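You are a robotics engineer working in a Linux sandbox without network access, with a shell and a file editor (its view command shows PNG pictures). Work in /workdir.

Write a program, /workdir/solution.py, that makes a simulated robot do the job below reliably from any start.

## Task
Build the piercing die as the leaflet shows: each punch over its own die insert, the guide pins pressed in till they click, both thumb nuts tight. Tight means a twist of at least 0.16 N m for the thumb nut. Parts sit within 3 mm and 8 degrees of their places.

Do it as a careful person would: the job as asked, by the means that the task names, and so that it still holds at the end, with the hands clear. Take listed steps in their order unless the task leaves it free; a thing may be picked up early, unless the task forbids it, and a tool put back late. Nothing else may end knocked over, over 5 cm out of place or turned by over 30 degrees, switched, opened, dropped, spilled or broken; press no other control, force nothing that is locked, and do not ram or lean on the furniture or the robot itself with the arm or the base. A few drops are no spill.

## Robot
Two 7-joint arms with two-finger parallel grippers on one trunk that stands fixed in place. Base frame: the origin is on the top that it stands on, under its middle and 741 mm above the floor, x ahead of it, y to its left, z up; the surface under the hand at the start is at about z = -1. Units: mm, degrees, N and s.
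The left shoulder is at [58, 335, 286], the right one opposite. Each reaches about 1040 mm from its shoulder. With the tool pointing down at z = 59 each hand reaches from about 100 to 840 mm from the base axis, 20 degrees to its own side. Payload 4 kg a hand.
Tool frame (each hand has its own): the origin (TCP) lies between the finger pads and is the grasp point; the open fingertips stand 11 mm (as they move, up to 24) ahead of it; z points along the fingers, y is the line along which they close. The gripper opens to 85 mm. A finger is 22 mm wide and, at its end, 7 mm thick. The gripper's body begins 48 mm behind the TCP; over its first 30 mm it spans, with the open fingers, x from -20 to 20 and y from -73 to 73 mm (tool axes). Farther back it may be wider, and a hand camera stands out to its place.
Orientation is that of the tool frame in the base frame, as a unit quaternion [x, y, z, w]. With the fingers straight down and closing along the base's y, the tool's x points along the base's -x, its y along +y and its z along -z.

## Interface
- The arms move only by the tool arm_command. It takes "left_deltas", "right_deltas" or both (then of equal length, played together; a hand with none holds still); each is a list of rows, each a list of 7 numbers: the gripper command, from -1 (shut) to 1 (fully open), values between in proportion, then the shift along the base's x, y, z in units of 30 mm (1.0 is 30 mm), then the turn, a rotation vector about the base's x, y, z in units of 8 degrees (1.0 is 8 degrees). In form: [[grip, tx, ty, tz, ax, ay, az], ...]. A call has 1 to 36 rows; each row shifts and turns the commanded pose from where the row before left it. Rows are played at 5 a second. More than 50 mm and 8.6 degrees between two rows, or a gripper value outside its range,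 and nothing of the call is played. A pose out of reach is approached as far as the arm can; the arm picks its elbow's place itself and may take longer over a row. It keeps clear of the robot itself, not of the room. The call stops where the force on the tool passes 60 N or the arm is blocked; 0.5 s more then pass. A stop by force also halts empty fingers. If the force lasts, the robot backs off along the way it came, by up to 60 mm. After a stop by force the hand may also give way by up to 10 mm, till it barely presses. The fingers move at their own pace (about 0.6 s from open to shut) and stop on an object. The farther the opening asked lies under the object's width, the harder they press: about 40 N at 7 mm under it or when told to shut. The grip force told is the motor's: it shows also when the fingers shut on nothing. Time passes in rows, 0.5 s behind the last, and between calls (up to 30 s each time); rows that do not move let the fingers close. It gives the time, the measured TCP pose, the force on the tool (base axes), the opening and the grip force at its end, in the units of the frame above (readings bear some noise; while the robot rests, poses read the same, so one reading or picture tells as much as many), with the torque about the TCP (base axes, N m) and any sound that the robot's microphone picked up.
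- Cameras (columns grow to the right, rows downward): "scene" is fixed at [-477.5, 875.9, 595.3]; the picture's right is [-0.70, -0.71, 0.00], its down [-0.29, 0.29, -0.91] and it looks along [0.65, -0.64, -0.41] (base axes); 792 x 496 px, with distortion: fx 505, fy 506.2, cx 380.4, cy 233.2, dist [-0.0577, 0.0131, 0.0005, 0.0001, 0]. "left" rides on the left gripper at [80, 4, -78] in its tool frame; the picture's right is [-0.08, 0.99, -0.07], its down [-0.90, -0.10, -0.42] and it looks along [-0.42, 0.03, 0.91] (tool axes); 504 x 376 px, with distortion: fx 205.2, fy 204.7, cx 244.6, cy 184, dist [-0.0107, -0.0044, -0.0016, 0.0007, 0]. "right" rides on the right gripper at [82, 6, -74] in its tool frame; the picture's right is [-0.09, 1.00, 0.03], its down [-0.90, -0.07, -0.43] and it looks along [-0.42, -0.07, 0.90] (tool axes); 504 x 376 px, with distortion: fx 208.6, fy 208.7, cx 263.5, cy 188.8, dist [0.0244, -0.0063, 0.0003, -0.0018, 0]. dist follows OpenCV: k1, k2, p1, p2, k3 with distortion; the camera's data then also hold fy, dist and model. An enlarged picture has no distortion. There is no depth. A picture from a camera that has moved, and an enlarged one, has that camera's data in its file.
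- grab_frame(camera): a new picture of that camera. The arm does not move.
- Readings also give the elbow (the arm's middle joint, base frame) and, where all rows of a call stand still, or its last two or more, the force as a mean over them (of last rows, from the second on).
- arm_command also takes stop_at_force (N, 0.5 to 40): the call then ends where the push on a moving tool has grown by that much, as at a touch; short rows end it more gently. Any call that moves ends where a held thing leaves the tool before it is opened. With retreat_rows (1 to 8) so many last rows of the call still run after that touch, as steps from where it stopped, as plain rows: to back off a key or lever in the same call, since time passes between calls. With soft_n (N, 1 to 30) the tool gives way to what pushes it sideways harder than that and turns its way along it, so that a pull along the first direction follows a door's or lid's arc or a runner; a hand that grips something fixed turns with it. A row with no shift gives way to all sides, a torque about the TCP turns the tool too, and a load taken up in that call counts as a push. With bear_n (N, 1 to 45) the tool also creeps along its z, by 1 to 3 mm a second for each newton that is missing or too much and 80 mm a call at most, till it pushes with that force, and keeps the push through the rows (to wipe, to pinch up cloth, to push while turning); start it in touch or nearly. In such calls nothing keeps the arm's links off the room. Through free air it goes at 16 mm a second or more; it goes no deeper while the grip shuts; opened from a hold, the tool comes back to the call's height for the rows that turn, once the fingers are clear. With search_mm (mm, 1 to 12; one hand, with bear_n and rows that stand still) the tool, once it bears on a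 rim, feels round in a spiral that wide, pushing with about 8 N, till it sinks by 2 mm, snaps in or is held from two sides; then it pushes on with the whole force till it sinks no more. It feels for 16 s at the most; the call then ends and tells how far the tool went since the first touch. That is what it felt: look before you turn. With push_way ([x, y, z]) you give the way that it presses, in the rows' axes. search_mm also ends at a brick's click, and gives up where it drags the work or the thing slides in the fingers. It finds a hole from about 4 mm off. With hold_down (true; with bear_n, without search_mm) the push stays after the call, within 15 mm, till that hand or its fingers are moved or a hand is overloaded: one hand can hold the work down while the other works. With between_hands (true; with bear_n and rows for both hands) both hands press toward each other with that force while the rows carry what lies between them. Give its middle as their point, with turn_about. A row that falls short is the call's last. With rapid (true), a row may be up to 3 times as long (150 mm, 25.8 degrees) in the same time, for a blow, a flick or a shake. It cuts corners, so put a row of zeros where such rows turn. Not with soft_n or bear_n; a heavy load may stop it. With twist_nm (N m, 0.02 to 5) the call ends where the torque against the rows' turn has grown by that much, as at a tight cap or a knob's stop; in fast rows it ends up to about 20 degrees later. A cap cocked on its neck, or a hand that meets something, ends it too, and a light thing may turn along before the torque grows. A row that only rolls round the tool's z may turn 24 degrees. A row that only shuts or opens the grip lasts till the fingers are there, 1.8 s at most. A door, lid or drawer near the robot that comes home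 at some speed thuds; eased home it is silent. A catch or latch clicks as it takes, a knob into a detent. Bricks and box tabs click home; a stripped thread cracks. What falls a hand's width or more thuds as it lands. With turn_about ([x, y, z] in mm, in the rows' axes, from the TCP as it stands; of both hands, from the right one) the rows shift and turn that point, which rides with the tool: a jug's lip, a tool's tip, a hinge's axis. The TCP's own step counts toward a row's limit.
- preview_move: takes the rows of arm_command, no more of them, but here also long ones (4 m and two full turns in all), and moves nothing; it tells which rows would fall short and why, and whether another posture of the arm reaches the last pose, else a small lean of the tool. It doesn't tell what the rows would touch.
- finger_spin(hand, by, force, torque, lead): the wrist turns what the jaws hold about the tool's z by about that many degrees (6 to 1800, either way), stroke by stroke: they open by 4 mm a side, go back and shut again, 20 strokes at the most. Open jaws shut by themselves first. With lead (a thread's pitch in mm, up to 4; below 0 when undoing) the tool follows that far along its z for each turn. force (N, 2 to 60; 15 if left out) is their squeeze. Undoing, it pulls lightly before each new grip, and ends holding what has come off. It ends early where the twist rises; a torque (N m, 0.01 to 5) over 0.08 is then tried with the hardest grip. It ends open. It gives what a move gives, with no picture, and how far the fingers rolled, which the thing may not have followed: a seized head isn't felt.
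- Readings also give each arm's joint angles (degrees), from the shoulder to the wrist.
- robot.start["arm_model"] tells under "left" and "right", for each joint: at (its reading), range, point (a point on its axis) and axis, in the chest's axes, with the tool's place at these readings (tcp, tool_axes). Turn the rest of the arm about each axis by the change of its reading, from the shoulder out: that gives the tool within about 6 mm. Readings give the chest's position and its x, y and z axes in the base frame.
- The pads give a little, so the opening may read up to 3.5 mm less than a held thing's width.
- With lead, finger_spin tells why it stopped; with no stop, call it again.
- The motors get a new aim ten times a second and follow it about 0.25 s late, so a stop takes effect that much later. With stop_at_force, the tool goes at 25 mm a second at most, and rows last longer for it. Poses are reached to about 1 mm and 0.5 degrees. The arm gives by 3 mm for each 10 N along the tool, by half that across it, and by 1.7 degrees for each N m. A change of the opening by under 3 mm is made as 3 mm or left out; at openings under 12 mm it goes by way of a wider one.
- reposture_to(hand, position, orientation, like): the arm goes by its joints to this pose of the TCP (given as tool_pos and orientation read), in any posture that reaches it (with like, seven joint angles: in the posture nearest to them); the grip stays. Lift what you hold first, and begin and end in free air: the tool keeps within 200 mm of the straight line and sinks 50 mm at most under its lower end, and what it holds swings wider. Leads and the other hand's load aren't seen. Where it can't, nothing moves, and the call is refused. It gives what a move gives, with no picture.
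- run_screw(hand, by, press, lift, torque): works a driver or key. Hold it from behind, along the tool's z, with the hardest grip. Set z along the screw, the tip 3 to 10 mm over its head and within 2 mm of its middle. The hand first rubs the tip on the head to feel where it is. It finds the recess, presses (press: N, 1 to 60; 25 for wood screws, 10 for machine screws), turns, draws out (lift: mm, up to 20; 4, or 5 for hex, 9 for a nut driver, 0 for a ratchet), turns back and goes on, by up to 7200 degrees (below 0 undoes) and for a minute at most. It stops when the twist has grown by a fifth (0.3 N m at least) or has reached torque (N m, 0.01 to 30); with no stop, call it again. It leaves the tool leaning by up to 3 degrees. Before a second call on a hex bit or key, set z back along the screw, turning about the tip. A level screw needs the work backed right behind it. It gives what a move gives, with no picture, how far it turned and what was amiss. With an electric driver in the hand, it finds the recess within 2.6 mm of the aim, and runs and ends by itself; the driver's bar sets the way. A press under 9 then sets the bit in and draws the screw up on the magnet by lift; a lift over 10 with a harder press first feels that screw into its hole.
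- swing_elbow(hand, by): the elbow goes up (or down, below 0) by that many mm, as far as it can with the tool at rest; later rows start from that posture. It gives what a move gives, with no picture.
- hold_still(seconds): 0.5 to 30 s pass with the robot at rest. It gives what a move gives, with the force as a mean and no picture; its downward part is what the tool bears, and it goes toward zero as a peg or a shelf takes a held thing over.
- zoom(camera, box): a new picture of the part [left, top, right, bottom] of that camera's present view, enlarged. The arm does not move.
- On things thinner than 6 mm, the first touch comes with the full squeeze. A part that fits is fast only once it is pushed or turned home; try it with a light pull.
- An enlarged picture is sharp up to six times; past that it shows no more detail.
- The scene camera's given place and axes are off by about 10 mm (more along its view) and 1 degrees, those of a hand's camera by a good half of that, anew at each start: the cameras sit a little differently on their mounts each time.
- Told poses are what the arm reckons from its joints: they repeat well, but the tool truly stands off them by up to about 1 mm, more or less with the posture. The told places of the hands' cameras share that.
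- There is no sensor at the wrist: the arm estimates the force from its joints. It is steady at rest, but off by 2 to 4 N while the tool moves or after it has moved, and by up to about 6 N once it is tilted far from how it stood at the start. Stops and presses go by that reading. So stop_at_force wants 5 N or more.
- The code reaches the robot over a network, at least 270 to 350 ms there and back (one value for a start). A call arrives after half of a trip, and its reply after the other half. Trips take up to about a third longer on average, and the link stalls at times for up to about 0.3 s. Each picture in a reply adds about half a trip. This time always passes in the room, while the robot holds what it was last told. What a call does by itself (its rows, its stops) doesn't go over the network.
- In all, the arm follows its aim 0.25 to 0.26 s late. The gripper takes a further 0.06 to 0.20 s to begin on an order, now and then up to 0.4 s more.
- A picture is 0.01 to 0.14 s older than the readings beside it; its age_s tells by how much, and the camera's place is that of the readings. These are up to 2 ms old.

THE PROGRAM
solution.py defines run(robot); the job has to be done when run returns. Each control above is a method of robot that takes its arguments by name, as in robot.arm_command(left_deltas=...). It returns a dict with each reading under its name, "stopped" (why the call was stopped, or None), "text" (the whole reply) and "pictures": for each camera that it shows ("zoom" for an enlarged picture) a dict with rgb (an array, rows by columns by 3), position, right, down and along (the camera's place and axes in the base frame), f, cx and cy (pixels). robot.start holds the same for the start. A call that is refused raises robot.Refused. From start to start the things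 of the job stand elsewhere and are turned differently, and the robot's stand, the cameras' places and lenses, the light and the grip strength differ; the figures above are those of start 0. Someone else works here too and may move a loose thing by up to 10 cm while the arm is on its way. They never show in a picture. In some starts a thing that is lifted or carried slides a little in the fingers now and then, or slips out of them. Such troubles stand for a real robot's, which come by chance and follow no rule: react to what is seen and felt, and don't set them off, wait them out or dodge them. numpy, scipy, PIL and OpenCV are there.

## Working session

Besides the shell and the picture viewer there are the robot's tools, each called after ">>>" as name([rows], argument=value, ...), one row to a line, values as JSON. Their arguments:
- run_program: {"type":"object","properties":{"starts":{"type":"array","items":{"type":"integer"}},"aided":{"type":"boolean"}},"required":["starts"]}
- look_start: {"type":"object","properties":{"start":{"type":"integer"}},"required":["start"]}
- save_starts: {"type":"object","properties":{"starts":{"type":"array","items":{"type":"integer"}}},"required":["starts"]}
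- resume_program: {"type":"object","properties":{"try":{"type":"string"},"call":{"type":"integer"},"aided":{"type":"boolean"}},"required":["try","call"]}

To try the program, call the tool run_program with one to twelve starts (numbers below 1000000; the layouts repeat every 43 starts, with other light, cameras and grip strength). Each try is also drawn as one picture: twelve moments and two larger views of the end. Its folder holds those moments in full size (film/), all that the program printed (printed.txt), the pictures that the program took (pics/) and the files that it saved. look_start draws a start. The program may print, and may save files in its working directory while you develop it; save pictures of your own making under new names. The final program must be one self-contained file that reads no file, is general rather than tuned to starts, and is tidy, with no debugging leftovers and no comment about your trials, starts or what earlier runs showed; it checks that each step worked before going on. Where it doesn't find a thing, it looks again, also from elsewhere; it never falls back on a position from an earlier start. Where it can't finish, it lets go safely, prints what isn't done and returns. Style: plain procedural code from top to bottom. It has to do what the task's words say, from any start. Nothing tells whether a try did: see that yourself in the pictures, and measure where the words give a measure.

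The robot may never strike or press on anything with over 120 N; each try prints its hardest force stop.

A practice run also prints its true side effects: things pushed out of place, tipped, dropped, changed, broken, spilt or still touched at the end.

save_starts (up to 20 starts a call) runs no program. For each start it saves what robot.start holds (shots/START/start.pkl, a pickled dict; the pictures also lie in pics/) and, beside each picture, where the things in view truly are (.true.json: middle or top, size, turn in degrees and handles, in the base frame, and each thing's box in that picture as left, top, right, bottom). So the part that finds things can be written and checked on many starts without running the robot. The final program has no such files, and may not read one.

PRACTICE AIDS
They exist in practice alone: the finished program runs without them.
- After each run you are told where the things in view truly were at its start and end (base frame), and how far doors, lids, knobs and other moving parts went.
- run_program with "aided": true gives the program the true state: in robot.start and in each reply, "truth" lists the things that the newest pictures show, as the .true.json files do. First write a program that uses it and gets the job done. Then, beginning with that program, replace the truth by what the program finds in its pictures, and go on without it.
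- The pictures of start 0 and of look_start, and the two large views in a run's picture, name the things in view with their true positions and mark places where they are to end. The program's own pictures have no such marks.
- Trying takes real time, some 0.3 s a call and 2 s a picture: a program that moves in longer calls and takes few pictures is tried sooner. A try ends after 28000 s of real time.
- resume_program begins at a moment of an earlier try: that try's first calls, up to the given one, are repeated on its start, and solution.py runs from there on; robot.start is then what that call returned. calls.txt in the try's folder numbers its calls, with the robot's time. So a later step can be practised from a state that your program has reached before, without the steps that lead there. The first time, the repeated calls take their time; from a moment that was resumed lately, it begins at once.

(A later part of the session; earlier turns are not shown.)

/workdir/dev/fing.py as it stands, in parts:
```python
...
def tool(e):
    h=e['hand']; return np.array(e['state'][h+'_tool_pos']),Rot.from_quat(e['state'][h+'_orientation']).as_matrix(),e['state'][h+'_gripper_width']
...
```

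```bash
cd /workdir; cat solution.py | tail -80; cat dev/v0.py; cat dev/cal3.py; cat dev/mos.py; cat dev/mont.py
```

```text
    a0, a1 = az(h,p0), az(h,p)
    y0 = a0 + (y0-a0) % 360; y1 = a1 + (yaw-a1) % 360
    n = int(max(np.linalg.norm(p-p0)/step, np.hypot(y1-y0, pitch-t0)/7.5)) + 1
    rows = []; Rp = R0
    for i in range(1, n+1):
        R = ori(y0+(y1-y0)*i/n, t0+(pitch-t0)*i/n)
        rows.append([S['grip'][h], *((p-p0)/n/30), *(Rot.from_matrix(R@Rp.T).as_rotvec(degrees=True)/8)]); Rp = R
    for i in range(0, n, 36):
        r = cmd(h, rows[i:i+36], **kw)
        if r['stopped']: break
    return r
def grip(h, w, n=1):
    S['grip'][h] = float(np.clip(w/42.5-1,-1,1)); return cmd(h, [[S['grip'][h],0,0,0,0,0,0]]*n)
def snap(h, box=None, tag=''):
    if box is None:
        r = S['robot'].grab_frame(camera=h); p = r['pictures'][h]
    else:
        r = S['robot'].zoom(camera=h, box=[float(b) for b in box]); p = r['pictures']['zoom']
    LOG.append(dict(pic=p, hand=h, box=box, tag=tag, truth=r.get('truth'), state={k:v for k,v in S['r'].items() if k not in('pictures','truth')}))
    return r
def save(): pickle.dump(LOG, open('log.pkl','wb'))
def fk(h,q):
    m=S['robot'].start['arm_model'][h]; R=np.eye(3); t=np.array(S['robot'].start['chest position'],float); P=[];A=[]
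    for i in range(7):
        p=np.array(m['point'][i]); a=np.array(m['axis'][i]); P.append(R@p+t); A.append(R@a)
        Q=Rot.from_rotvec(a*(q[i]-m['at'][i]),degrees=True).as_matrix()
        t=t+R@(p-Q@p); R=R@Q
    return R@np.array(m['tcp'])+t, R@np.array(m['tool_axes']).T, np.array(P), np.array(A)
def ik(h,p,R):
    sg=1 if h=='left' else -1; a=az(h,np.array(p)); u=(yaw_of(R)-a)%360
    q=np.array([-sg*a,20,0,90,0,70,sg*(180-u)],float)
    for i in range(30):
        x,Q,P,A=fk(h,q); e=np.r_[(p-x)/300,Rot.from_matrix(R@Q.T).as_rotvec()]
        J=np.vstack([np.cross(A,x-P).T/300,A.T]); J[:,2]=0
        q+=np.clip(np.degrees(J.T@np.linalg.solve(J@J.T+1e-3*np.eye(6),e)),-15,15)
    return q
def repost(h,p,yaw,pitch=0):
    R=ori(yaw,pitch); q=ik(h,np.array(p,float),R); t=S['r']['t']
    r=S['robot'].reposture_to(hand=h,position=[float(x) for x in p],orientation=Rot.from_matrix(R).as_quat().tolist(),like=q.tolist())
    S['r']={**S['r'],**r}; print('repost',h,np.round(q),r[h+'_joint angles'],r['stopped'],round(r['t']-t,1))
def proj(p, X):
    d=np.atleast_2d(X)-p['position']; z=d@p['along']
    return np.c_[d@p['right']/z*p['f']+p['cx'], d@p['down']/z*p['f']+p['cy']]
def settle(h): cmd(h,[[S['grip'][h],0,0,0,0,0,0]]*2)
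def zoom_at(h,p,X,rad,tag):
    u=proj(p,X)[0]; r=max(rad*p['f']/((X-p['position'])@p['along']),31.5)
    try: return snap(h,[u[0]-r,u[1]-r,u[0]+r,u[1]+r],tag)
    except S['robot'].Refused as e: print(e)
def run(robot):
    init(robot)
    tr={t['name']:t for t in robot.start['truth']}
    sh=tr['die shoe']; c=np.array(sh['centre']); c[2]-=55; Rs=Rz(sh['yaw'])
    PARK={'left':([300,600,380],180+48),'right':([300,-600,380],180-48)}
    for h in SH:
        p,R=pose(h); p[2]=380; move(h,p,yaw_of(R))
    for h in SH: repost(h,*PARK[h])
    for h,sg in (('left',1),('right',-1)):
        k=0
        for x,y in [(260,580),(440,580),(440,350),(260,350),(260,120),(440,120)]:
            move(h,[x,y*sg,320],180); settle(h)
            for i in range(3):
                for j in range(2):
                    snap(h,[20+i*152,10+j*115,20+i*152+160,10+j*115+120],f'{h} survey {k}')
            snap(h,[150,225,354,376],f'{h} survey {k}')
            snap(h,[20,0,484,346],f'{h} wide {k}')
            k+=1
        a=az(h,c)
        move(h,c+[0,0,300],a+180)
        for k,(yaw,z) in enumerate([(a+100,170),(a+180,260),(a+260,170)]):
            move(h,c+[0,0,z],yaw); settle(h)
            snap(h,[20,0,484,346],f'{h} cal {k}'); full=snap(h,None,f'{h} raw {k}')['pictures'][h]
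            zoom_at(h,full,c+[0,0,24],70,f'{h} cal {k}')
        for w in (85,50,24,8):
            grip(h,w,2); full=snap(h,None,f'{h} raw')['pictures'][h]; p,R=pose(h)
            for y in ((w/2+3,-w/2-3) if w>30 else (0,)): zoom_at(h,full,p+R@[11,y,0],22,f'{h} grip {w}')
        zoom_at('scene',robot.start['pictures']['scene'],pose(h)[0]+[0,0,80],130,'scene')
        grip(h,85)
        move(h,c+[0,0,350],a+180); move(h,*PARK[h])
        print(S['r'][h+'_joint angles'], [(k,v) for k,v in S['r'].items() if 'reach' in k])
    save()
import numpy as np, cv2, pickle
from scipy.spatial.transform import Rotation as Rot
from scipy.optimize import least_squares
from mont import mont
def Rz(a): return Rot.from_euler('z', a, degrees=True).as_matrix()
def cam(p, corr=np.zeros(6)):
    R=np.array([p['right'],p['down'],p['along']]); U,_,V=np.linalg.svd(R); R=U@V
    C=p['position']+R.T@corr[:3]
    R=Rot.from_rotvec(corr[3:6],degrees=True).as_matrix()@R
    k=corr[6:9] if len(corr)>6 else (0,0,0)
    return dict(C=C,R=R,f=p['f']*(1+k[0]/100),c=np.array([p['cx']+k[1],p['cy']+k[2]]),rgb=p['rgb'])
def proj(v,X):
    d=(np.atleast_2d(X)-v['C'])@v['R'].T
    return d[:,:2]/d[:,2:]*v['f']+v['c']
def rect(v,o,R,w,h,s):
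    xs,ys=np.meshgrid(np.arange(-w,w,1/s),-np.arange(-h,h,1/s))
    X=o+xs.reshape(-1,1)*R[:,0]+ys.reshape(-1,1)*R[:,1]
    u=proj(v,X).astype(np.float32).reshape(*xs.shape,2)
    return cv2.remap(v['rgb'],u,None,cv2.INTER_LINEAR)
def search(v,X,T,rng,sig=0.7):
    img=cv2.GaussianBlur(v['rgb'].astype(np.float32),(0,0),sig)
    u=proj(v,X); t=proj(v,X+0.01*T)-u; t/=np.linalg.norm(t,axis=1)[:,None]+1e-12; n=np.c_[t[:,1],-t[:,0]]
    s=np.arange(-rng-1,rng+1.01,0.5)
    prof=0
    for k in (-1,0,1):
        q=(u[:,None]+k*t[:,None]+s[None,:,None]*n[:,None]).astype(np.float32)
        prof=prof+cv2.remap(img,q,None,cv2.INTER_CUBIC,borderMode=cv2.BORDER_REPLICATE)/3
    g=np.linalg.norm(prof[:,2:]-prof[:,:-2],axis=2); ss=s[1:-1]
    pk=(g[:,1:-1]>=g[:,2:])&(g[:,1:-1]>g[:,:-2])
    sc=np.where(pk,np.minimum(g[:,1:-1],25)*np.exp(-(ss[1:-1]/rng)**2),0)
    i=sc.argmax(1)+1; r=np.arange(len(u))
    a,b,c=g[r,i-1],g[r,i],g[r,i+1]
    off=ss[i]+0.25*(a-c)/np.minimum(a-2*b+c,-1e-6)
    H,W=img.shape[:2]
    ok=(sc.max(1)>0)&(b>5)&(u[:,0]>3)&(u[:,0]<W-4)&(u[:,1]>3)&(u[:,1]<H-4)
    return u+off[:,None]*n,n,ok
def circ(x,y,z,r,n=40):
    a=np.arange(n)*2*np.pi/n
    return np.c_[x+r*np.cos(a),y+r*np.sin(a),z+0*a],np.c_[-np.sin(a),np.cos(a),0*a]
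def line(a,b,n=10):
    a=np.array(a,float);b=np.array(b,float);t=np.linspace(.08,.92,n)[:,None]
    return a+t*(b-a),np.tile((b-a)/np.linalg.norm(b-a),(n,1))
def cat(L): return np.vstack([l[0] for l in L]),np.vstack([l[1] for l in L])
def box(x,y,z,a,b,n=10):
    c=[(x-a,y-b,z),(x+a,y-b,z),(x+a,y+b,z),(x-a,y+b,z)]
    return cat([line(c[i],c[(i+1)%4],n) for i in range(4)])
def draw(im,u,col=(0,255,0)):
    im=im.copy()
    for p in u:
        if np.all(np.abs(p)<5000): cv2.circle(im,tuple(np.int32(p*16)),12,col,-1,cv2.LINE_AA,4)
    return im
from v0 import *
import glob,sys
np.set_printoptions(precision=2,suppress=True,linewidth=150)
def shoe():
    return cat([box(0,0,0,110,60,25),circ(-39.1,0,0,11.45),box(0,0,0,12.52,12.52),circ(40.05,0,0,15.45),circ(-39.1,-42,0,4.4,24),circ(39.1,-42,0,4.4,24)])
def T(q,X,o,R): return X@(Rot.from_rotvec(q[3:6],degrees=True).as_matrix()@R).T+o+q[:3]
X,Tn=shoe(); OUT={}
def cm(p,c=np.zeros(7)): return cam(p,np.r_[c,-.5,-.5])
for s in [0, 1, 2, 3, 9, 11, 12, 14, 15, 18, 19, 7]:
    L=pickle.load(open(f'../runs/005_start{s}/log.pkl','rb'))
    tr={(t['name'],tuple(t['centre'])):t for e in L for t in e['truth']}
    sh=[t for t in tr.values() if t['name']=='die shoe'][0]; o=np.array(sh['centre'])+[0,0,-55+22]; R=Rz(sh['yaw'])
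    OUT[s,'truth']=list(tr.values())
    for h in ('left','right'):
        obs=[]
        for k in range(3):
            es=[e for e in L if e['tag']==f'{h} cal {k}']
            vs=[cm(e['pic']) for e in es]; q=np.zeros(6)
            for it,rng in enumerate([14,10,8,6,4,3,3,2]):
                M=[search(v,T(q,X,o,R),Tn@R.T,rng) for v in vs[:1 if it<5 else 2]]
                def res(q): return np.concatenate([((proj(v,T(q,X,o,R))-m[0])*m[1]).sum(1)[m[2]] for v,m in zip(vs,M)]+[q[3:]*(10 if it<4 else .1)])
                q=least_squares(res,q,loss='cauchy',f_scale=rng/6).x
            for e,m in zip(es,M): obs.append((e,m,k))
        def res(z): return np.concatenate([((proj(cm(e['pic'],z[6:]),T(z[:6],X,o,R))-m[0])*m[1]).sum(1)[m[2]]*250/e['pic']['f'] for e,m,k in obs]+[z[6:]*0.02,z[2:3]*100,z[5:6]*100])
        z=least_squares(res,np.zeros(13),loss='soft_l1',f_scale=.3)
        print(s,h,z.x[:6],z.x[6:],np.median(abs(z.fun)).round(3))
        OUT[s,h]=(z.x,o,R)
pickle.dump(OUT,open('cal3.pkl','wb'))
from v0 import *
import sys
OUT=pickle.load(open('cal3.pkl','rb'))
def views(s,key):
    L=pickle.load(open(f'../runs/005_start{s}/log.pkl','rb'))
    return [dict(cam(e['pic'],np.r_[OUT[s,e['hand']][0][6:],-.5,-.5]),e=e) for e in L if key in e['tag']]
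def mosaic(s,o,R,w,h,sc,vs=None):
    xs,ys=np.meshgrid(np.arange(-w,w,1/sc),-np.arange(-h,h,1/sc))
    X=o+xs.reshape(-1,1)*R[:,0]+ys.reshape(-1,1)*R[:,1]
    out=np.zeros((*xs.shape,3),np.uint8); best=np.full(xs.shape,1e9)
    for v in vs or views(s,'survey'):
        u=proj(v,X).astype(np.float32).reshape(*xs.shape,2)
        d=np.linalg.norm(X-v['C'],axis=1).reshape(xs.shape)+(300 if v['e']['box'][1]>200 else 0)
        ok=(u[...,0]>0)&(u[...,0]<503)&(u[...,1]>0)&(u[...,1]<375)&(d<best)&(((X-v['C'])@v['R'][2])>0).reshape(xs.shape)
        out[ok]=cv2.remap(v['rgb'],u,None,cv2.INTER_LINEAR)[ok]; best[ok]=d[ok]
    return out
if __name__=='__main__':
    ss=[int(a) for a in sys.argv[1:]]
    mont([mosaic(s,np.array([340,OUT[s,'left'][1][1],OUT[s,'left'][1][2]-10]),Rz(-90),620,340,0.8) for s in ss],cols=2,labels=ss)
import numpy as np, cv2
from PIL import Image
def mont(ims, path='/tmp/m.png', cols=4, scale=1.0, labels=None):
    ims=[np.ascontiguousarray(i) if i.ndim==3 else np.dstack([i]*3) for i in ims]
    if scale!=1: ims=[cv2.resize(i,None,fx=scale,fy=scale,interpolation=cv2.INTER_AREA if scale<1 else cv2.INTER_CUBIC) for i in ims]
    h=max(i.shape[0] for i in ims); w=max(i.shape[1] for i in ims)
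    cols=min(cols,len(ims)); rows=(len(ims)+cols-1)//cols
    W=np.zeros((rows*h,cols*w,3),np.uint8)
    for k,i in enumerate(ims):
        i=i.copy()
        if labels: cv2.putText(i,str(labels[k]),(3,13),0,0.45,(255,255,0),1,cv2.LINE_AA)
        W[k//cols*h:k//cols*h+i.shape[0],k%cols*w:k%cols*w+i.shape[1]]=i
    Image.fromarray(W).save(path)
```

View /workdir/start0/pics/000_scene.png

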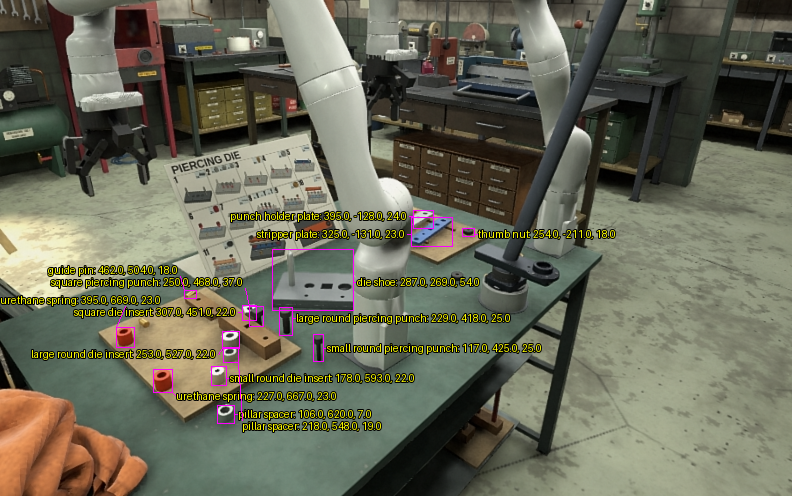

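```bash
cd /workdir/dev; python mos.py 0 1 2 3 9 11
```

```text
(no output)
```

View /tmp/m.png

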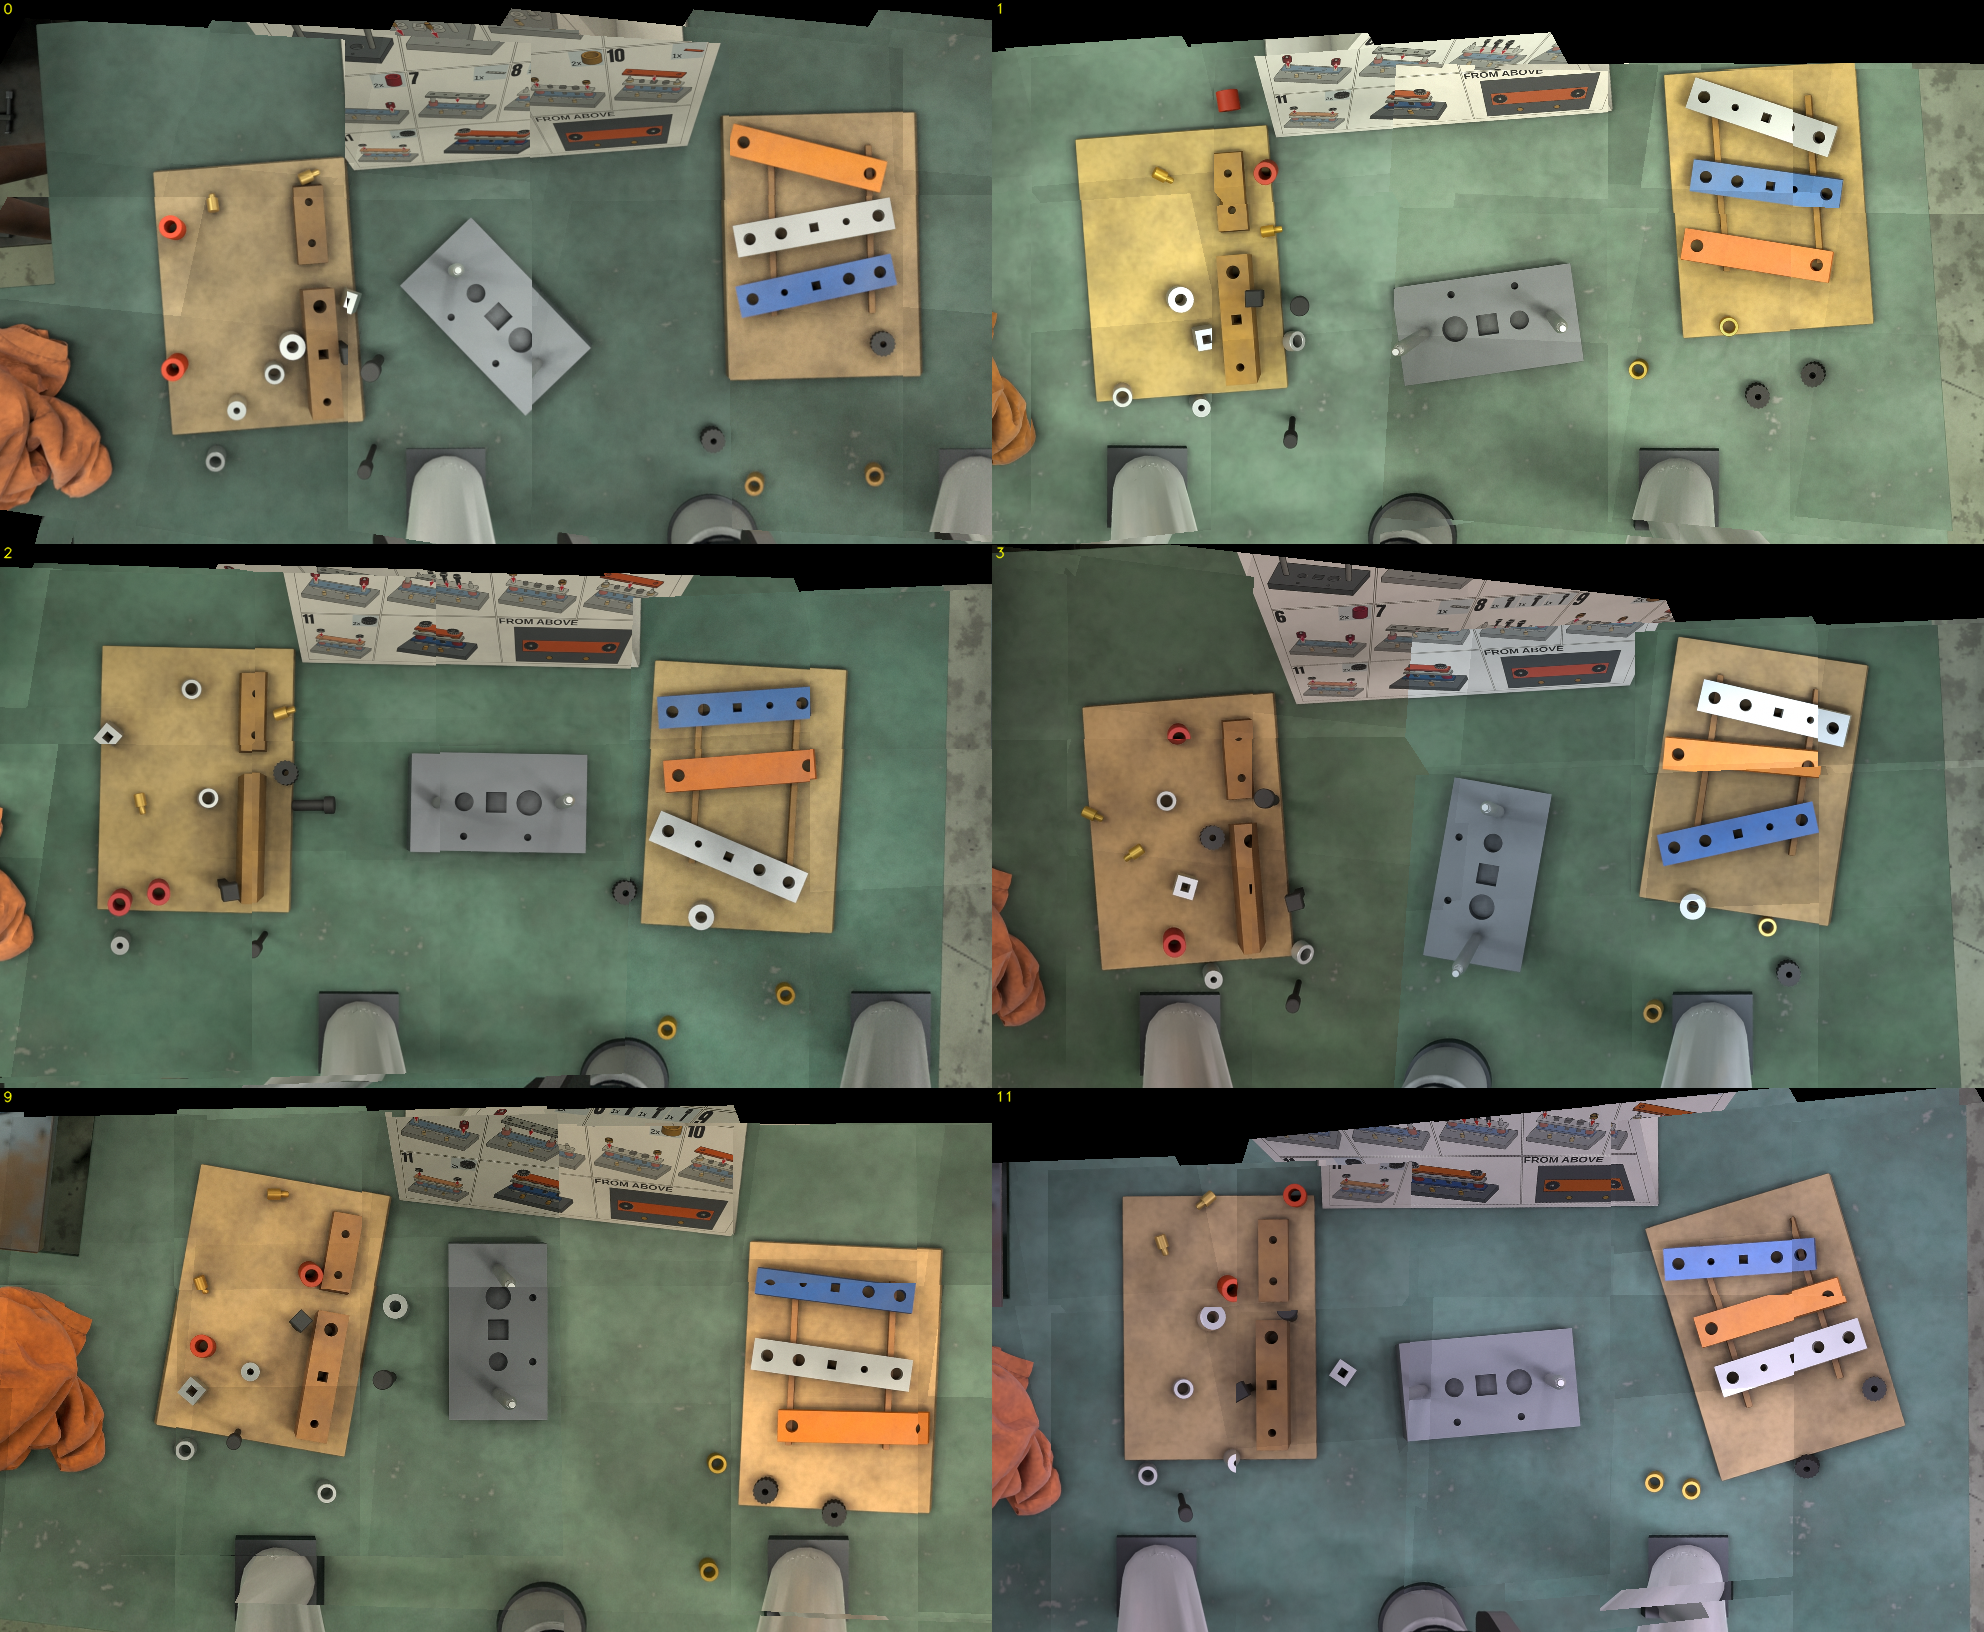

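```bash
cd /workdir/dev; python -c "
import pickle
O=pickle.load(open('cal3.pkl','rb'))
for t in O[11,'truth']: print(t)
print(O[11,'left'])
"; cat ../runs/005_start11/calls.txt | head -20; python - <<'E'
import pickle
s=pickle.load(open('/workdir/shots/11/start.pkl','rb'))
print(s.keys()); print(s['arm_model']); print(s['text'][:1500])
E
```

```text
{'name': 'die shoe', 'centre': [310.0, -82.0, 50.0], 'size': [220.0, 120.0, 110.0], 'yaw': -85.0, 'tilt': 0, 'foot_top_z': [-5.0, 105.0]}
{'name': 'small round die insert', 'centre': [218.0, 239.0, 18.0], 'size': [22.0, 22.0, 22.0], 'yaw': -93.0, 'tilt': 0, 'foot_top_z': [7.0, 29.0]}
{'name': 'square die insert', 'centre': [324.0, 101.0, 6.0], 'size': [24.0, 24.0, 22.0], 'yaw': 146.0, 'tilt': 0, 'foot_top_z': [-5.0, 17.0]}
{'name': 'square piercing punch', 'centre': [304.0, 217.0, 33.0], 'size': [18.0, 18.0, 53.0], 'yaw': -61.0, 'tilt': 0, 'foot_top_z': [7.0, 60.0]}
{'name': 'large round die insert', 'centre': [390.0, 268.0, 18.0], 'size': [30.0, 30.0, 22.0], 'yaw': -42.0, 'tilt': 0, 'foot_top_z': [7.0, 29.0]}
{'name': 'large round piercing punch', 'centre': [395.0, 164.0, 33.0], 'size': [22.0, 22.0, 53.0], 'yaw': 25.0, 'tilt': 0, 'foot_top_z': [7.0, 60.0]}
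{'name': 'pillar spacer', 'centre': [305.0, 301.0, 15.0], 'size': [24.0, 24.0, 16.0], 'yaw': -91.0, 'tilt': 0, 'foot_top_z': [7.0, 23.0]}
{'name': 'urethane spring', 'centre': [433.0, 244.0, 19.0], 'size': [27.0, 27.0, 25.0], 'yaw': -83.0, 'tilt': 0, 'foot_top_z': [7.0, 32.0]}
{'name': 'pillar spacer', 'centre': [197.0, 344.0, 3.0], 'size': [24.0, 24.0, 16.0], 'yaw': 126.0, 'tilt': 0, 'foot_top_z': [-5.0, 11.0]}
{'name': 'urethane spring', 'centre': [544.0, 157.0, 19.0], 'size': [27.0, 27.0, 25.0], 'yaw': 114.0, 'tilt': 0, 'foot_top_z': [7.0, 32.0]}
{'name': 'stripper plate', 'centre': [467.0, -400.0, 19.0], 'size': [190.0, 38.0, 8.0], 'yaw': -86.0, 'tilt': 0, 'foot_top_z': [15.0, 23.0]}
{'name': 'punch holder plate', 'centre': [342.0, -461.0, 20.0], 'size': [190.0, 38.0, 10.0], 'yaw': -72.0, 'tilt': 0, 'foot_top_z': [15.0, 25.0]}
{'name': 'backing plate', 'centre': [400.0, -436.0, 19.0], 'size': [190.0, 38.0, 8.0], 'yaw': 107.0, 'tilt': 0, 'foot_top_z': [15.0, 23.0]}
{'name': 'guide pin', 'centre': [538.0, 273.0, 13.0], 'size': [14.0, 14.0, 26.0], 'yaw': -140.0, 'tilt': 90, 'foot_top_z': [5.0, 22.0]}
{'name': 'thumb nut', 'centre': [208.0, -481.0, 5.0], 'size': [30.0, 29.0, 14.0], 'yaw': -159.0, 'tilt': 24, 'foot_top_z': [-8.0, 17.0]}
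{'name': 'guide pin', 'centre': [484.0, 325.0, 13.0], 'size': [14.0, 14.0, 26.0], 'yaw': -72.0, 'tilt': 90, 'foot_top_z': [5.0, 22.0]}
{'name': 'small round piercing punch', 'centre': [166.0, 302.0, 21.0], 'size': [16.0, 16.0, 53.0], 'yaw': -62.0, 'tilt': 0, 'foot_top_z': [-5.0, 48.0]}
{'name': 'pillar collar', 'centre': [177.0, -337.0, 1.0], 'size': [23.0, 23.0, 12.0], 'yaw': 95.0, 'tilt': 0, 'foot_top_z': [-5.0, 7.0]}
{'name': 'pillar collar', 'centre': [186.0, -290.0, 1.0], 'size': [23.0, 23.0, 12.0], 'yaw': 59.0, 'tilt': 0, 'foot_top_z': [-5.0, 7.0]}
(array([-2.06753269e-01,  3.00645913e-01, -1.26889599e-06, -1.13209589e-02,
        1.44351416e-01, -5.41477236e-06,  2.69500909e+00, -2.45659411e+00,
        1.84291644e+00, -6.05734907e-01, -1.59583722e-01,  5.53083409e-01,
       -1.40637860e-01]), array([310., -82.,  17.]), array([[ 0.08715574,  0.9961947 ,  0.        ],
       [-0.9961947 ,  0.08715574, -0.        ],
       [-0.        ,  0.        ,  1.        ]]))
1 1.3 s arm_command
2 2.7 s arm_command
3 11.3 s reposture_to
4 19.4 s reposture_to
5 21.7 s arm_command
6 23.0 s arm_command
7 23.4 s zoom
8 23.9 s zoom
9 24.4 s zoom
10 25.0 s zoom
11 25.5 s zoom
12 26.0 s zoom
13 26.5 s zoom
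14 27.0 s zoom
15 29.8 s arm_command
16 31.8 s arm_command
17 32.1 s zoom
18 32.6 s zoom
19 33.2 s zoom
20 33.7 s zoom
dict_keys(['stopped', 'text', 't', 'left_tool_pos', 'left_orientation', 'left_ft_force', 'left_ft_torque', 'left_gripper_width', 'left_gripper_force', 'left_joint angles', 'left_elbow', 'right_tool_pos', 'right_orientation', 'right_ft_force', 'right_ft_torque', 'right_gripper_width', 'right_gripper_force', 'right_joint angles', 'right_elbow', 'chest position', 'chest axes', 'pictures', 'arm_model'])
{'left': {'at': [-40.66, 37.69, -73.1, 88.38, 36.25, 81.0, 145.11], 'range': [[-175.0, 175.0], [-126.0, 126.0], [-175.0, 175.0], [2.0, 145.0], [-175.0, 175.0], [-117.0, 117.0], [-175.0, 175.0]], 'point': [[60.0, 330.0, -128.3], [56.5, 334.1, 0.0], [149.9, 422.7, 166.5], [245.0, 502.0, 336.7], [411.6, 379.8, 308.1], [497.3, 319.9, 291.6], [497.3, 319.5, 124.2]], 'axis': [[0.0, 0.0, -1.0], [-0.6516, 0.7586, 0.0], [0.4638, 0.3984, 0.7913], [0.3849, 0.7139, -0.585], [0.8107, -0.5644, -0.1554], [0.5712, 0.8208, -0.0011], [0.0002, -0.0015, -1.0]], 'slides': [False, False, False, False, False, False, False], 'tcp': [497.3, 319.3, -17.9], 'tool_axes': [[-1.0, -0.001, -0.0002], [-0.001, 1.0, -0.0015], [0.0002, -0.0015, -1.0]]}, 'right': {'at': [4.04, 23.22, -35.14, 89.65, 13.86, 71.44, 138.73], 'range': [[-175.0, 175.0], [-126.0, 126.0], [-175.0, 175.0], [2.0, 145.0], [-175.0, 175.0], [-117.0, 117.0], [-175.0, 175.0]], 'point': [[60.0, -330.0, -128.3], [60.4, -335.4, 0.0], [143.6, -335.9, 193.4], [222.6, -325.1, 388.2], [367.1, -189.4, 323.6], [442.4, -122.8, 290.0], [442.5, -122.6, 122.6]], 'axis': [[0.0, 0.0, 1.0], [-0.0704, 0.9975, 0.0], [-0.3933, -0.0278, -0.919], [-0.5852, 0.7785, 0.2269], [-0.7115, -0.6272, 0.3168], [-0.6613, 0.7501, -0.0003], [-0.0013, -0.0007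, 1.0]], 'slides': [False, False, False, False, False, False, False], 'tcp': [442.7, -122.5, -19.5], 'tool_axes': [[-1.0, -0.0023, -0.0013], [-0.0023, 1.0, 0.0007], [0.0013, 0.0007, -1.0]]}}
t: 0.0
left_tool_pos: [497.2, 319.2, 267.9]
left_orientation: [-0.001, 1.0, -0.001, 0.0]
left_ft_force: [0.0, 0.4, 0.6]
left_ft_torque: [-0.01, 0.0, -0.01]
left_gripper_width: 85.2
left_gripper_force: 0.0
left_joint angles: [-40.7, 37.7, -73.1, 88.4, 36.2, 81.0, 145.1]
left_elbow: [244.9, 502.1, 623.0]
right_tool_pos: [442.8, -122.4, 266.1]
right_orientation: [-0.001, 1.0, 0.0, 0.001]
right_ft_force: [0.0, 0.0, 0.1]
right_ft_torque: [0.01, 0.0, 0.0]
right_gripper_width: 85.2
right_gripper_force: 0.1
right_joint angles: [4.0, 23.2, -35.1, 89.7, 13.9, 71.4, 138.7]
right_elbow: [223.0, -324.9, 674.0]
chest position: [-0.1, -0.0, 285.7]
chest axes: [[1.0, 0.0001, 0.0], [-0.0001, 1.0, 0.0], [0.0, 0.0, 1.0]]
```

```bash
mkdir -p /workdir/src && cd /workdir/src && cat > b_geom.py <<'E'


# ---------------------------------------------------------------- geometry

def unit(v):
    return v / (np.linalg.norm(v, axis=-1, keepdims=True) + 1e-12)


def shift(x=0.0, y=0.0, z=0.0):
    """A pure translation as a 4 x 4 pose; arrays give a stack of poses."""
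    offset = np.stack(np.broadcast_arrays(x, y, z), -1)
    pose = np.tile(np.eye(4), offset.shape[:-1] + (1, 1))
    pose[..., :3, 3] = offset
    return pose


def turn(x=0.0, y=0.0, z=0.0):
    """A rotation vector in degrees as a 4 x 4 pose; arrays give a stack of poses."""
    vector = np.stack(np.broadcast_arrays(x, y, z), -1).astype(float)
    pose = np.tile(np.eye(4), (vector.size // 3, 1, 1))
    pose[:, :3, :3] = Rotation.from_rotvec(vector.reshape(-1, 3), degrees=True).as_matrix()
    return pose.reshape(vector.shape[:-1] + (4, 4))


def apply(pose, points):
    return np.asarray(points) @ np.swapaxes(pose[..., :3, :3], -1, -2) + (
        pose[:3, 3] if pose.ndim == 2 else pose[..., None, :3, 3])


def local(pose, points):
    return (np.asarray(points) - pose[:3, 3]) @ pose[:3, :3]


def nudged(pose, step):
    """The pose shifted by step[:3] and turned about its own origin by step[3:], in base axes."""
    moved = turn(*step[3:6]) @ pose
    moved[:3, 3] = pose[:3, 3] + step[:3]
    return moved


def step_between(start, end):
    rotation = Rotation.from_matrix(end[:3, :3] @ start[:3, :3].T)
    return np.r_[end[:3, 3] - start[:3, 3], rotation.as_rotvec(degrees=True)]


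def angle_between(a, b):
    return np.degrees(np.arccos(np.clip((unit(a) * unit(b)).sum(-1), -1, 1)))


def joints_for(hand, tool):
    """Elbow-up joint angles, in the right-handed sense of tool_for, that give the tool pose(s)."""
    wrist = tool[..., :3, 3] - HAND_LENGTH * tool[..., :3, 2] - SHOULDER[hand]
    reach = np.linalg.norm(wrist, axis=-1)
    elbow = np.arccos(np.clip((reach ** 2 - UPPER_ARM ** 2 - FOREARM ** 2) / (2 * UPPER_ARM * FOREARM), -1, 1))
    lean = np.arccos(wrist[..., 2] / reach) - np.arctan2(FOREARM * np.sin(elbow), UPPER_ARM + FOREARM * np.cos(elbow))
    swing = np.arctan2(wrist[..., 1], wrist[..., 0])
    m = turn(y=-np.degrees(lean + elbow)) @ turn(z=-np.degrees(swing)) @ tool @ turn(z=180)
    return np.degrees(np.stack([swing, lean, 0 * lean, elbow, np.arctan2(m[..., 1, 2], m[..., 0, 2]),
                                np.arccos(np.clip(m[..., 2, 2], -1, 1)), np.arctan2(m[..., 2, 1], -m[..., 2, 0])], -1))


def tool_for(hand, joints):
    q = np.asarray(joints, float).T
    return (shift(*SHOULDER[hand]) @ turn(z=q[0]) @ turn(y=q[1]) @ turn(z=q[2]) @ shift(z=UPPER_ARM) @ turn(y=q[3])
            @ turn(z=q[4]) @ shift(z=FOREARM) @ turn(y=q[5]) @ turn(z=q[6] + 180) @ shift(z=HAND_LENGTH))
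E
cat > /tmp/t.py <<'E'
import numpy as np, pickle
from scipy.spatial.transform import Rotation
np.set_printoptions(precision=1,suppress=True,linewidth=150)
HAND_LENGTH,UPPER_ARM,FOREARM=309.6,420.8,314.4
SHOULDER={'left':np.array([60,330,286.]),'right':np.array([60,-330,286.])}
SENSE={'left':np.array([-1,1,1,1,1,1,1]),'right':np.array([1,1,-1,1,-1,1,-1])}
exec(open('/workdir/src/b_geom.py').read())
L=pickle.load(open('/workdir/runs/005_start11/log.pkl','rb'))
for e in L[::8]:
    h=e['hand']
    if h=='scene': continue
    s=e['state']; q=np.array(s[h+'_joint angles'])*SENSE[h]
    T=shift(*s[h+'_tool_pos']); T[:3,:3]=Rotation.from_quat(s[h+'_orientation']).as_matrix()
    print(h,step_between(T,tool_for(h,q)),q,joints_for(h,T), abs(step_between(T,tool_for(h,joints_for(h,T)))).max().round(4))
E
python /tmp/t.py
```

```text
left [-0.5  0.9  0.1  0.  -0.   0.1] [ 53.4   2.1  -1.7 102.1  -0.2  75.7  51.8] [ 51.6   2.1   0.  102.1  -0.3  75.7  51.8] 0.0
left [ 0.8  2.  -0.8 -0.  -0.  -0. ] [38.3 20.4 -6.9 79.   2.2 80.6 31.6] [33.5 20.1  0.  79.2 -0.2 80.6 33.6] 0.0
left [ 2.9  1.3 -0.7 -0.1 -0.  -0.1] [ 15.2  11.  -15.   92.5   3.2  77.1  -0.2] [ 2.8 10.3  0.  92.9  0.4 77.   2.7] 0.0
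left [ 1.5  1.8  0.7 -0.  -0.   0.1] [ 20.1 -14.6  -9.5 116.   -2.9  78.6  11.4] [  6.4 -14.5  -0.  116.3  -0.5  78.4   6.5] 0.0
left [11.  -2.5  0.4 -0.  -0.   0. ] [  9.4  -1.4 -53.4 104.9  -1.   75.9 -43.9] [-46.5  -2.1  -0.  106.2   0.2  75.9 -46.7] 0.0
left [ 9.8 -2.3 -3.7 -0.1 -0.1  0.1] [  3.1  24.  -48.7  82.3  18.2  81.7 -45.9] [-29.2  17.3   0.   83.5   0.3  79.2 -29.4] 0.0
left [  4.  -10.4  -9.8  -0.    0.   -0.1] [-21.4  53.3 -73.1  89.9  51.9  76.6  37.8] [-58.6  31.4   0.   91.4  -0.1  57.3  80.1] 0.0
left [ 3.7 -4.7 -4.4 -0.1  0.  -0.1] [-36.8  36.4 -35.4  90.6  23.2  60.8 -99.4] [-58.8  31.4   0.   91.4   0.1  57.4 -79.8] 0.0
left [ 3.8 -4.7 -4.4 -0.1  0.  -0.1] [-36.8  36.4 -35.4  90.6  23.2  60.8 -99.4] [-58.8  31.4   0.   91.5   0.1  57.4 -79.9] 0.0
right [-1.3  0.3  0.   0.1 -0.   0. ] [-47.    2.2  -4.9 102.    0.3  76.1 -51.9] [-51.5   2.3   0.  101.9   0.1  76.1 -51.4] 0.0
right [ 0.6 -2.   0.1 -0.  -0.1  0. ] [-37.8  20.3   6.2  79.2  -2.1  80.4 -31.9] [-33.4  20.1   0.   79.4   0.1  80.4 -33.7] 0.0
right [ 3.1 -1.8 -0.1 -0.  -0.1 -0.1] [-14.9  10.7  14.3  92.4  -2.7  77.   -0.4] [-3.  10.1  0.  92.8  0.  77.  -3.2] 0.0
right [ 2.  -2.4  1.  -0.   0.  -0.1] [-21.7 -14.7  11.1 115.9   2.8  78.7 -11.1] [ -5.6 -14.6  -0.  116.3  -0.   78.5  -5.3] 0.0
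right [11.1  2.4  0.4 -0.  -0.   0. ] [ -8.   -1.4  52.  105.    1.1  75.7  43.7] [ 46.4  -2.1  -0.  106.3  -0.   75.7  46.4] 0.0
right [ 9.3  2.1 -3.8 -0.1  0.   0. ] [ -2.9  23.7  47.9  82.4 -17.6  81.5  45. ] [28.9 17.2  0.  83.6  0.  79.1 28.8] 0.0
right [11.8  5.1 -3.9  0.1 -0.1 -0.1] [ -5.3  19.8  64.6 105.2 -19.5  66.9  20.9] [ 44.6   9.3   0.  106.6   0.   63.9  -0.4] 0.0
right [10.2  8.4 -8.   0.1  0.1  0. ] [ -5.1  40.7  77.5 114.  -44.6  64.2 -32.7] [ 44.8  17.    0.  115.6   0.2  47.8 -80. ] 0.0
```

```bash
cd /workdir/src && cat > a_head.py <<'E'
"""Builds the piercing die of the leaflet with a two-armed robot. Units: mm, degrees, N."""
import cv2
import numpy as np
from scipy.spatial.transform import Rotation

HANDS = ('left', 'right')
SIDE = {'left': 1, 'right': -1}
SHOULDER = {'left': np.array([60.0, 330.0, 286.0]), 'right': np.array([60.0, -330.0, 286.0])}
JOINT_SENSE = {'left': np.array([-1, 1, 1, 1, 1, 1, 1]), 'right': np.array([1, 1, -1, 1, -1, 1, -1])}
UPPER_ARM, FOREARM, HAND_LENGTH = 420.8, 314.4, 309.6
JOINT_LOW = np.array([-135, -45, -1, 14, -140, 16, -163])
JOINT_HIGH = np.array([135, 100, 1, 143, 140, 113, 163])
STATE = {}
E
cat > c_robot.py <<'E'


# ---------------------------------------------------------------- moving the arms

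def call(control, **arguments):
    """Uses one of the robot's controls and keeps its readings."""
    reply = getattr(STATE['robot'], control)(**arguments)
    STATE['readings'].update(reply)
    return reply


def tool_pose(hand):
    pose = shift(*STATE['readings'][hand + '_tool_pos'])
    pose[:3, :3] = Rotation.from_quat(STATE['readings'][hand + '_orientation']).as_matrix()
    return pose


def opening(hand):
    return STATE['readings'][hand + '_gripper_width']


def play(hand, steps, **options):
    """Plays steps of six numbers (mm and degrees, base axes) and returns the last reply."""
    grip = float(np.clip(STATE['grip'][hand] / 42.5 - 1, -1, 1))
    rows = [[grip] + (np.asarray(step) / (30, 30, 30, 8, 8, 8)).tolist() for step in steps]
    for first in range(0, len(rows), 36):
        reply = call('arm_command', **{hand + '_deltas': rows[first:first + 36]}, **options)
        if reply['stopped']:
            break
    return reply


def follow(hand, poses, stride=40.0, rest=0, **options):
    """Takes the tool through the poses in straight lines, then rests for some rows."""
    steps = []
    for start, end in zip([tool_pose(hand), *poses], poses):
        step = step_between(start, end)
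        count = int(max(np.linalg.norm(step[:3]) / stride, np.linalg.norm(step[3:]) / 8.4)) + 1
        steps += [step / count] * count
    return play(hand, steps + [np.zeros(6)] * rest, **options)


def settle(hand, pose, tolerance=0.2):
    """Corrects the tool's pose until the readings agree with it."""
    for _ in range(5):
        step = step_between(tool_pose(hand), pose)
        if np.abs(step * (1, 1, 0.3, 1, 1, 1)).max() < tolerance:
            break
        play(hand, [step, np.zeros(6)])


def set_grip(hand, width):
    STATE['grip'][hand] = width
    return play(hand, [np.zeros(6)] * 2)


def reposture(hand, pose):
    """Goes to the pose by the joints, into the elbow-up posture."""
    return call('reposture_to', hand=hand, position=pose[:3, 3].tolist(),
                orientation=Rotation.from_matrix(pose[:3, :3]).as_quat().tolist(),
                like=(joints_for(hand, pose) * JOINT_SENSE[hand]).tolist())


def pointing(position, heading, tilt=0.0):
    """Tool pose with the camera on the side of the heading and the fingers tilted from plumb toward it."""
    return shift(*position) @ turn(z=heading) @ turn(x=180) @ turn(y=tilt)
E
cat > /workdir/dev/exp1.py <<'E'
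import pickle, os, time
np.set_printoptions(precision=1,suppress=True,linewidth=170)
LOG=[]
def transit(h,goal,z=190):
    a=tool_pose(h); q0,q1=joints_for(h,a),joints_for(h,goal)
    n=int(abs(q1-q0).max()/5)+2
    P=tool_for(h,np.linspace(q0,q1,n)); P[:,2,3]=z
    r=follow(h,[*P,goal],rest=1)
    print('transit',r['stopped'],np.array(r[h+'_joint angles'])*JOINT_SENSE[h],q1)
    if abs(r[h+'_joint angles'][2])>25:
        t=r['t']; 
        if len(LOG)%2: r=reposture(h,goal); k='repost'
        else: r=call('swing_elbow',hand=h,by=200); k='swing'
        print(k,r['stopped'],round(r['t']-t,1),np.array(r[h+'_joint angles'])*JOINT_SENSE[h],step_between(goal,tool_pose(h)),extra(r))
def extra(r): return [l for l in r['text'].split('\n') if not l.startswith(('left_','right_','chest','t:')) and 'joints allow' not in l]
def show(tag,h,r): print(tag,'t',r['t'],r[h+'_tool_pos'],'F',r[h+'_ft_force'],'w',r[h+'_gripper_width'],r[h+'_gripper_force'],r['stopped'],extra(r),[k for k in r if k not in STATE['robot'].start and 'allow' not in k])
def snap(h,X,rad,tag):
    p=STATE['robot'].start['pictures'][h]; s=STATE['robot'].start
    T0=shift(*s[h+'_tool_pos']); T0[:3,:3]=Rotation.from_quat(s[h+'_orientation']).as_matrix()
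    d=apply(T0,local(tool_pose(h),X))-p['position']; z=d@p['along']; u=np.array([d@p['right'],d@p['down']])/z*p['f']+[p['cx'],p['cy']]; r=max(31.5,rad*p['f']/z)
    box=np.clip(np.r_[u-r,u+r],0,[504,376,504,376]).tolist()
    r=STATE['robot'].zoom(camera=h,box=box)
    LOG.append(dict(pic=r['pictures']['zoom'],hand=h,box=box,tag=tag,truth=r.get('truth'),state={k:v for k,v in STATE['readings'].items() if k not in('pictures','truth')}))
def pick(h,T,w,name):
    STATE['grip'][h]=w+16; transit(h,shift(z=50)@T); snap(h,T[:3,3],25,name+' before')
    follow(h,[T],stride=20); settle(h,T,.4); show(name+' grip',h,set_grip(h,0)); follow(h,[shift(z=50)@T]); snap(h,apply(tool_pose(h),[0,0,18]),26,name+' held')
def put(h,T,w,name,depth,search=True,hover=4):
    transit(h,shift(z=depth+60)@T); H=shift(z=depth+hover)@T; follow(h,[H],rest=1); settle(h,H); snap(h,apply(tool_pose(h),[0,0,24]),32,name+' hover'); snap(h,apply(tool_pose(h),[0,0,24]),100,name+' hover')
    print(name,'goal',T[:3,3],step_between(H,tool_pose(h)))
    show(name+' down',h,follow(h,[shift(z=-2)@T],stride=3,stop_at_force=7))
    if tool_pose(h)[2,3]>T[2,3]+2 and search:
        show(name+' search',h,play(h,[np.zeros(6)]*2,bear_n=12,search_mm=3,push_way=[0,0,-1]))
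    snap(h,apply(tool_pose(h),[0,0,24]),32,name+' in')
def leave(h,w,name):
    set_grip(h,w+12); X=apply(tool_pose(h),[0,0,20]); follow(h,[shift(z=90)@tool_pose(h)],rest=1); snap(h,X,30,name+' after')
def run(robot):
    print('cpus',os.cpu_count(),os.getcwd(),os.path.exists('/workdir/dev'))
    STATE.update(robot=robot,readings=dict(robot.start),grip={h:85 for h in HANDS})
    try: go()
    finally: pickle.dump(LOG,open('log.pkl','wb'))
def go():
    park={h:pointing([240,SIDE[h]*630,330],SIDE[h]*59) for h in HANDS}
    for h in HANDS: reposture(h,park[h])
    S=shift(309.8,-81.7,17)@turn(z=-85); h='left'
    at=lambda x,y,z: apply(S,[x,y,z])
    pick(h,pointing([390,268,7+14+23.7],-20),30,'large'); put(h,pointing(at(40,0,-12+14+23.7),5),30,'large',12); leave(h,30,'large')
    pick(h,pointing([324,101,-5+14+24],-34),24,'square'); put(h,pointing(at(1.5,0,-12+14+24),5),24,'square',12); leave(h,24,'square')
    pick(h,pointing([305,301,7+7+24],0),24,'spacer'); put(h,pointing(at(-78,1.5,12+7+24),5),24,'spacer',78); leave(h,24,'spacer')
    d=np.array([np.cos(np.radians(198)),np.sin(np.radians(198)),0]); head=np.array([484,325,14])-5*d
    G=shift(4,0,-18)
    pick(h,pointing(head,198,52)@G,14,'pin')
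    T=pointing(at(-39.1,-42,8),100,-38)@G
    put(h,T,14,'pin',10); show('pin press',h,play(h,[np.zeros(6)]*8,bear_n=20,push_way=[0,0,-1])); snap(h,apply(tool_pose(h),[0,0,24]),32,'pin pressed'); leave(h,14,'pin')
    STATE['grip'][h]=0; T=pointing(at(-39.1,-42,16+24.3),5); transit(h,shift(z=20)@T); settle(h,shift(z=20)@T); print(T[:3,3])
    show('touch',h,follow(h,[shift(z=-3)@T],stride=3,stop_at_force=6)); snap(h,apply(tool_pose(h),[0,0,24]),32,'pin touch')
    for f in (15,30,45): show('press %d'%f,h,play(h,[np.zeros(6)]*8,bear_n=f))
    leave(h,14,'pin'); transit(h,park[h]); h='right'
    pick(h,pointing([305,-564,7+5+23.7],-45),36,'nut'); put(h,pointing(at(78,0,80+5+23.7),60),30,'nut',9,False)
    for i in range(2):
        show('spin',h,call('finger_spin',hand=h,by=720,lead=1.25,torque=.25)); snap(h,apply(tool_pose(h),[0,0,24]),32,'nut spun')
    show('spin',h,call('finger_spin',hand=h,by=1800,lead=1.25,torque=.25))
    leave(h,30,'nut')
E
cat a_head.py b_geom.py c_robot.py ../dev/exp1.py > ../solution.py
```

```text
(no output)
```

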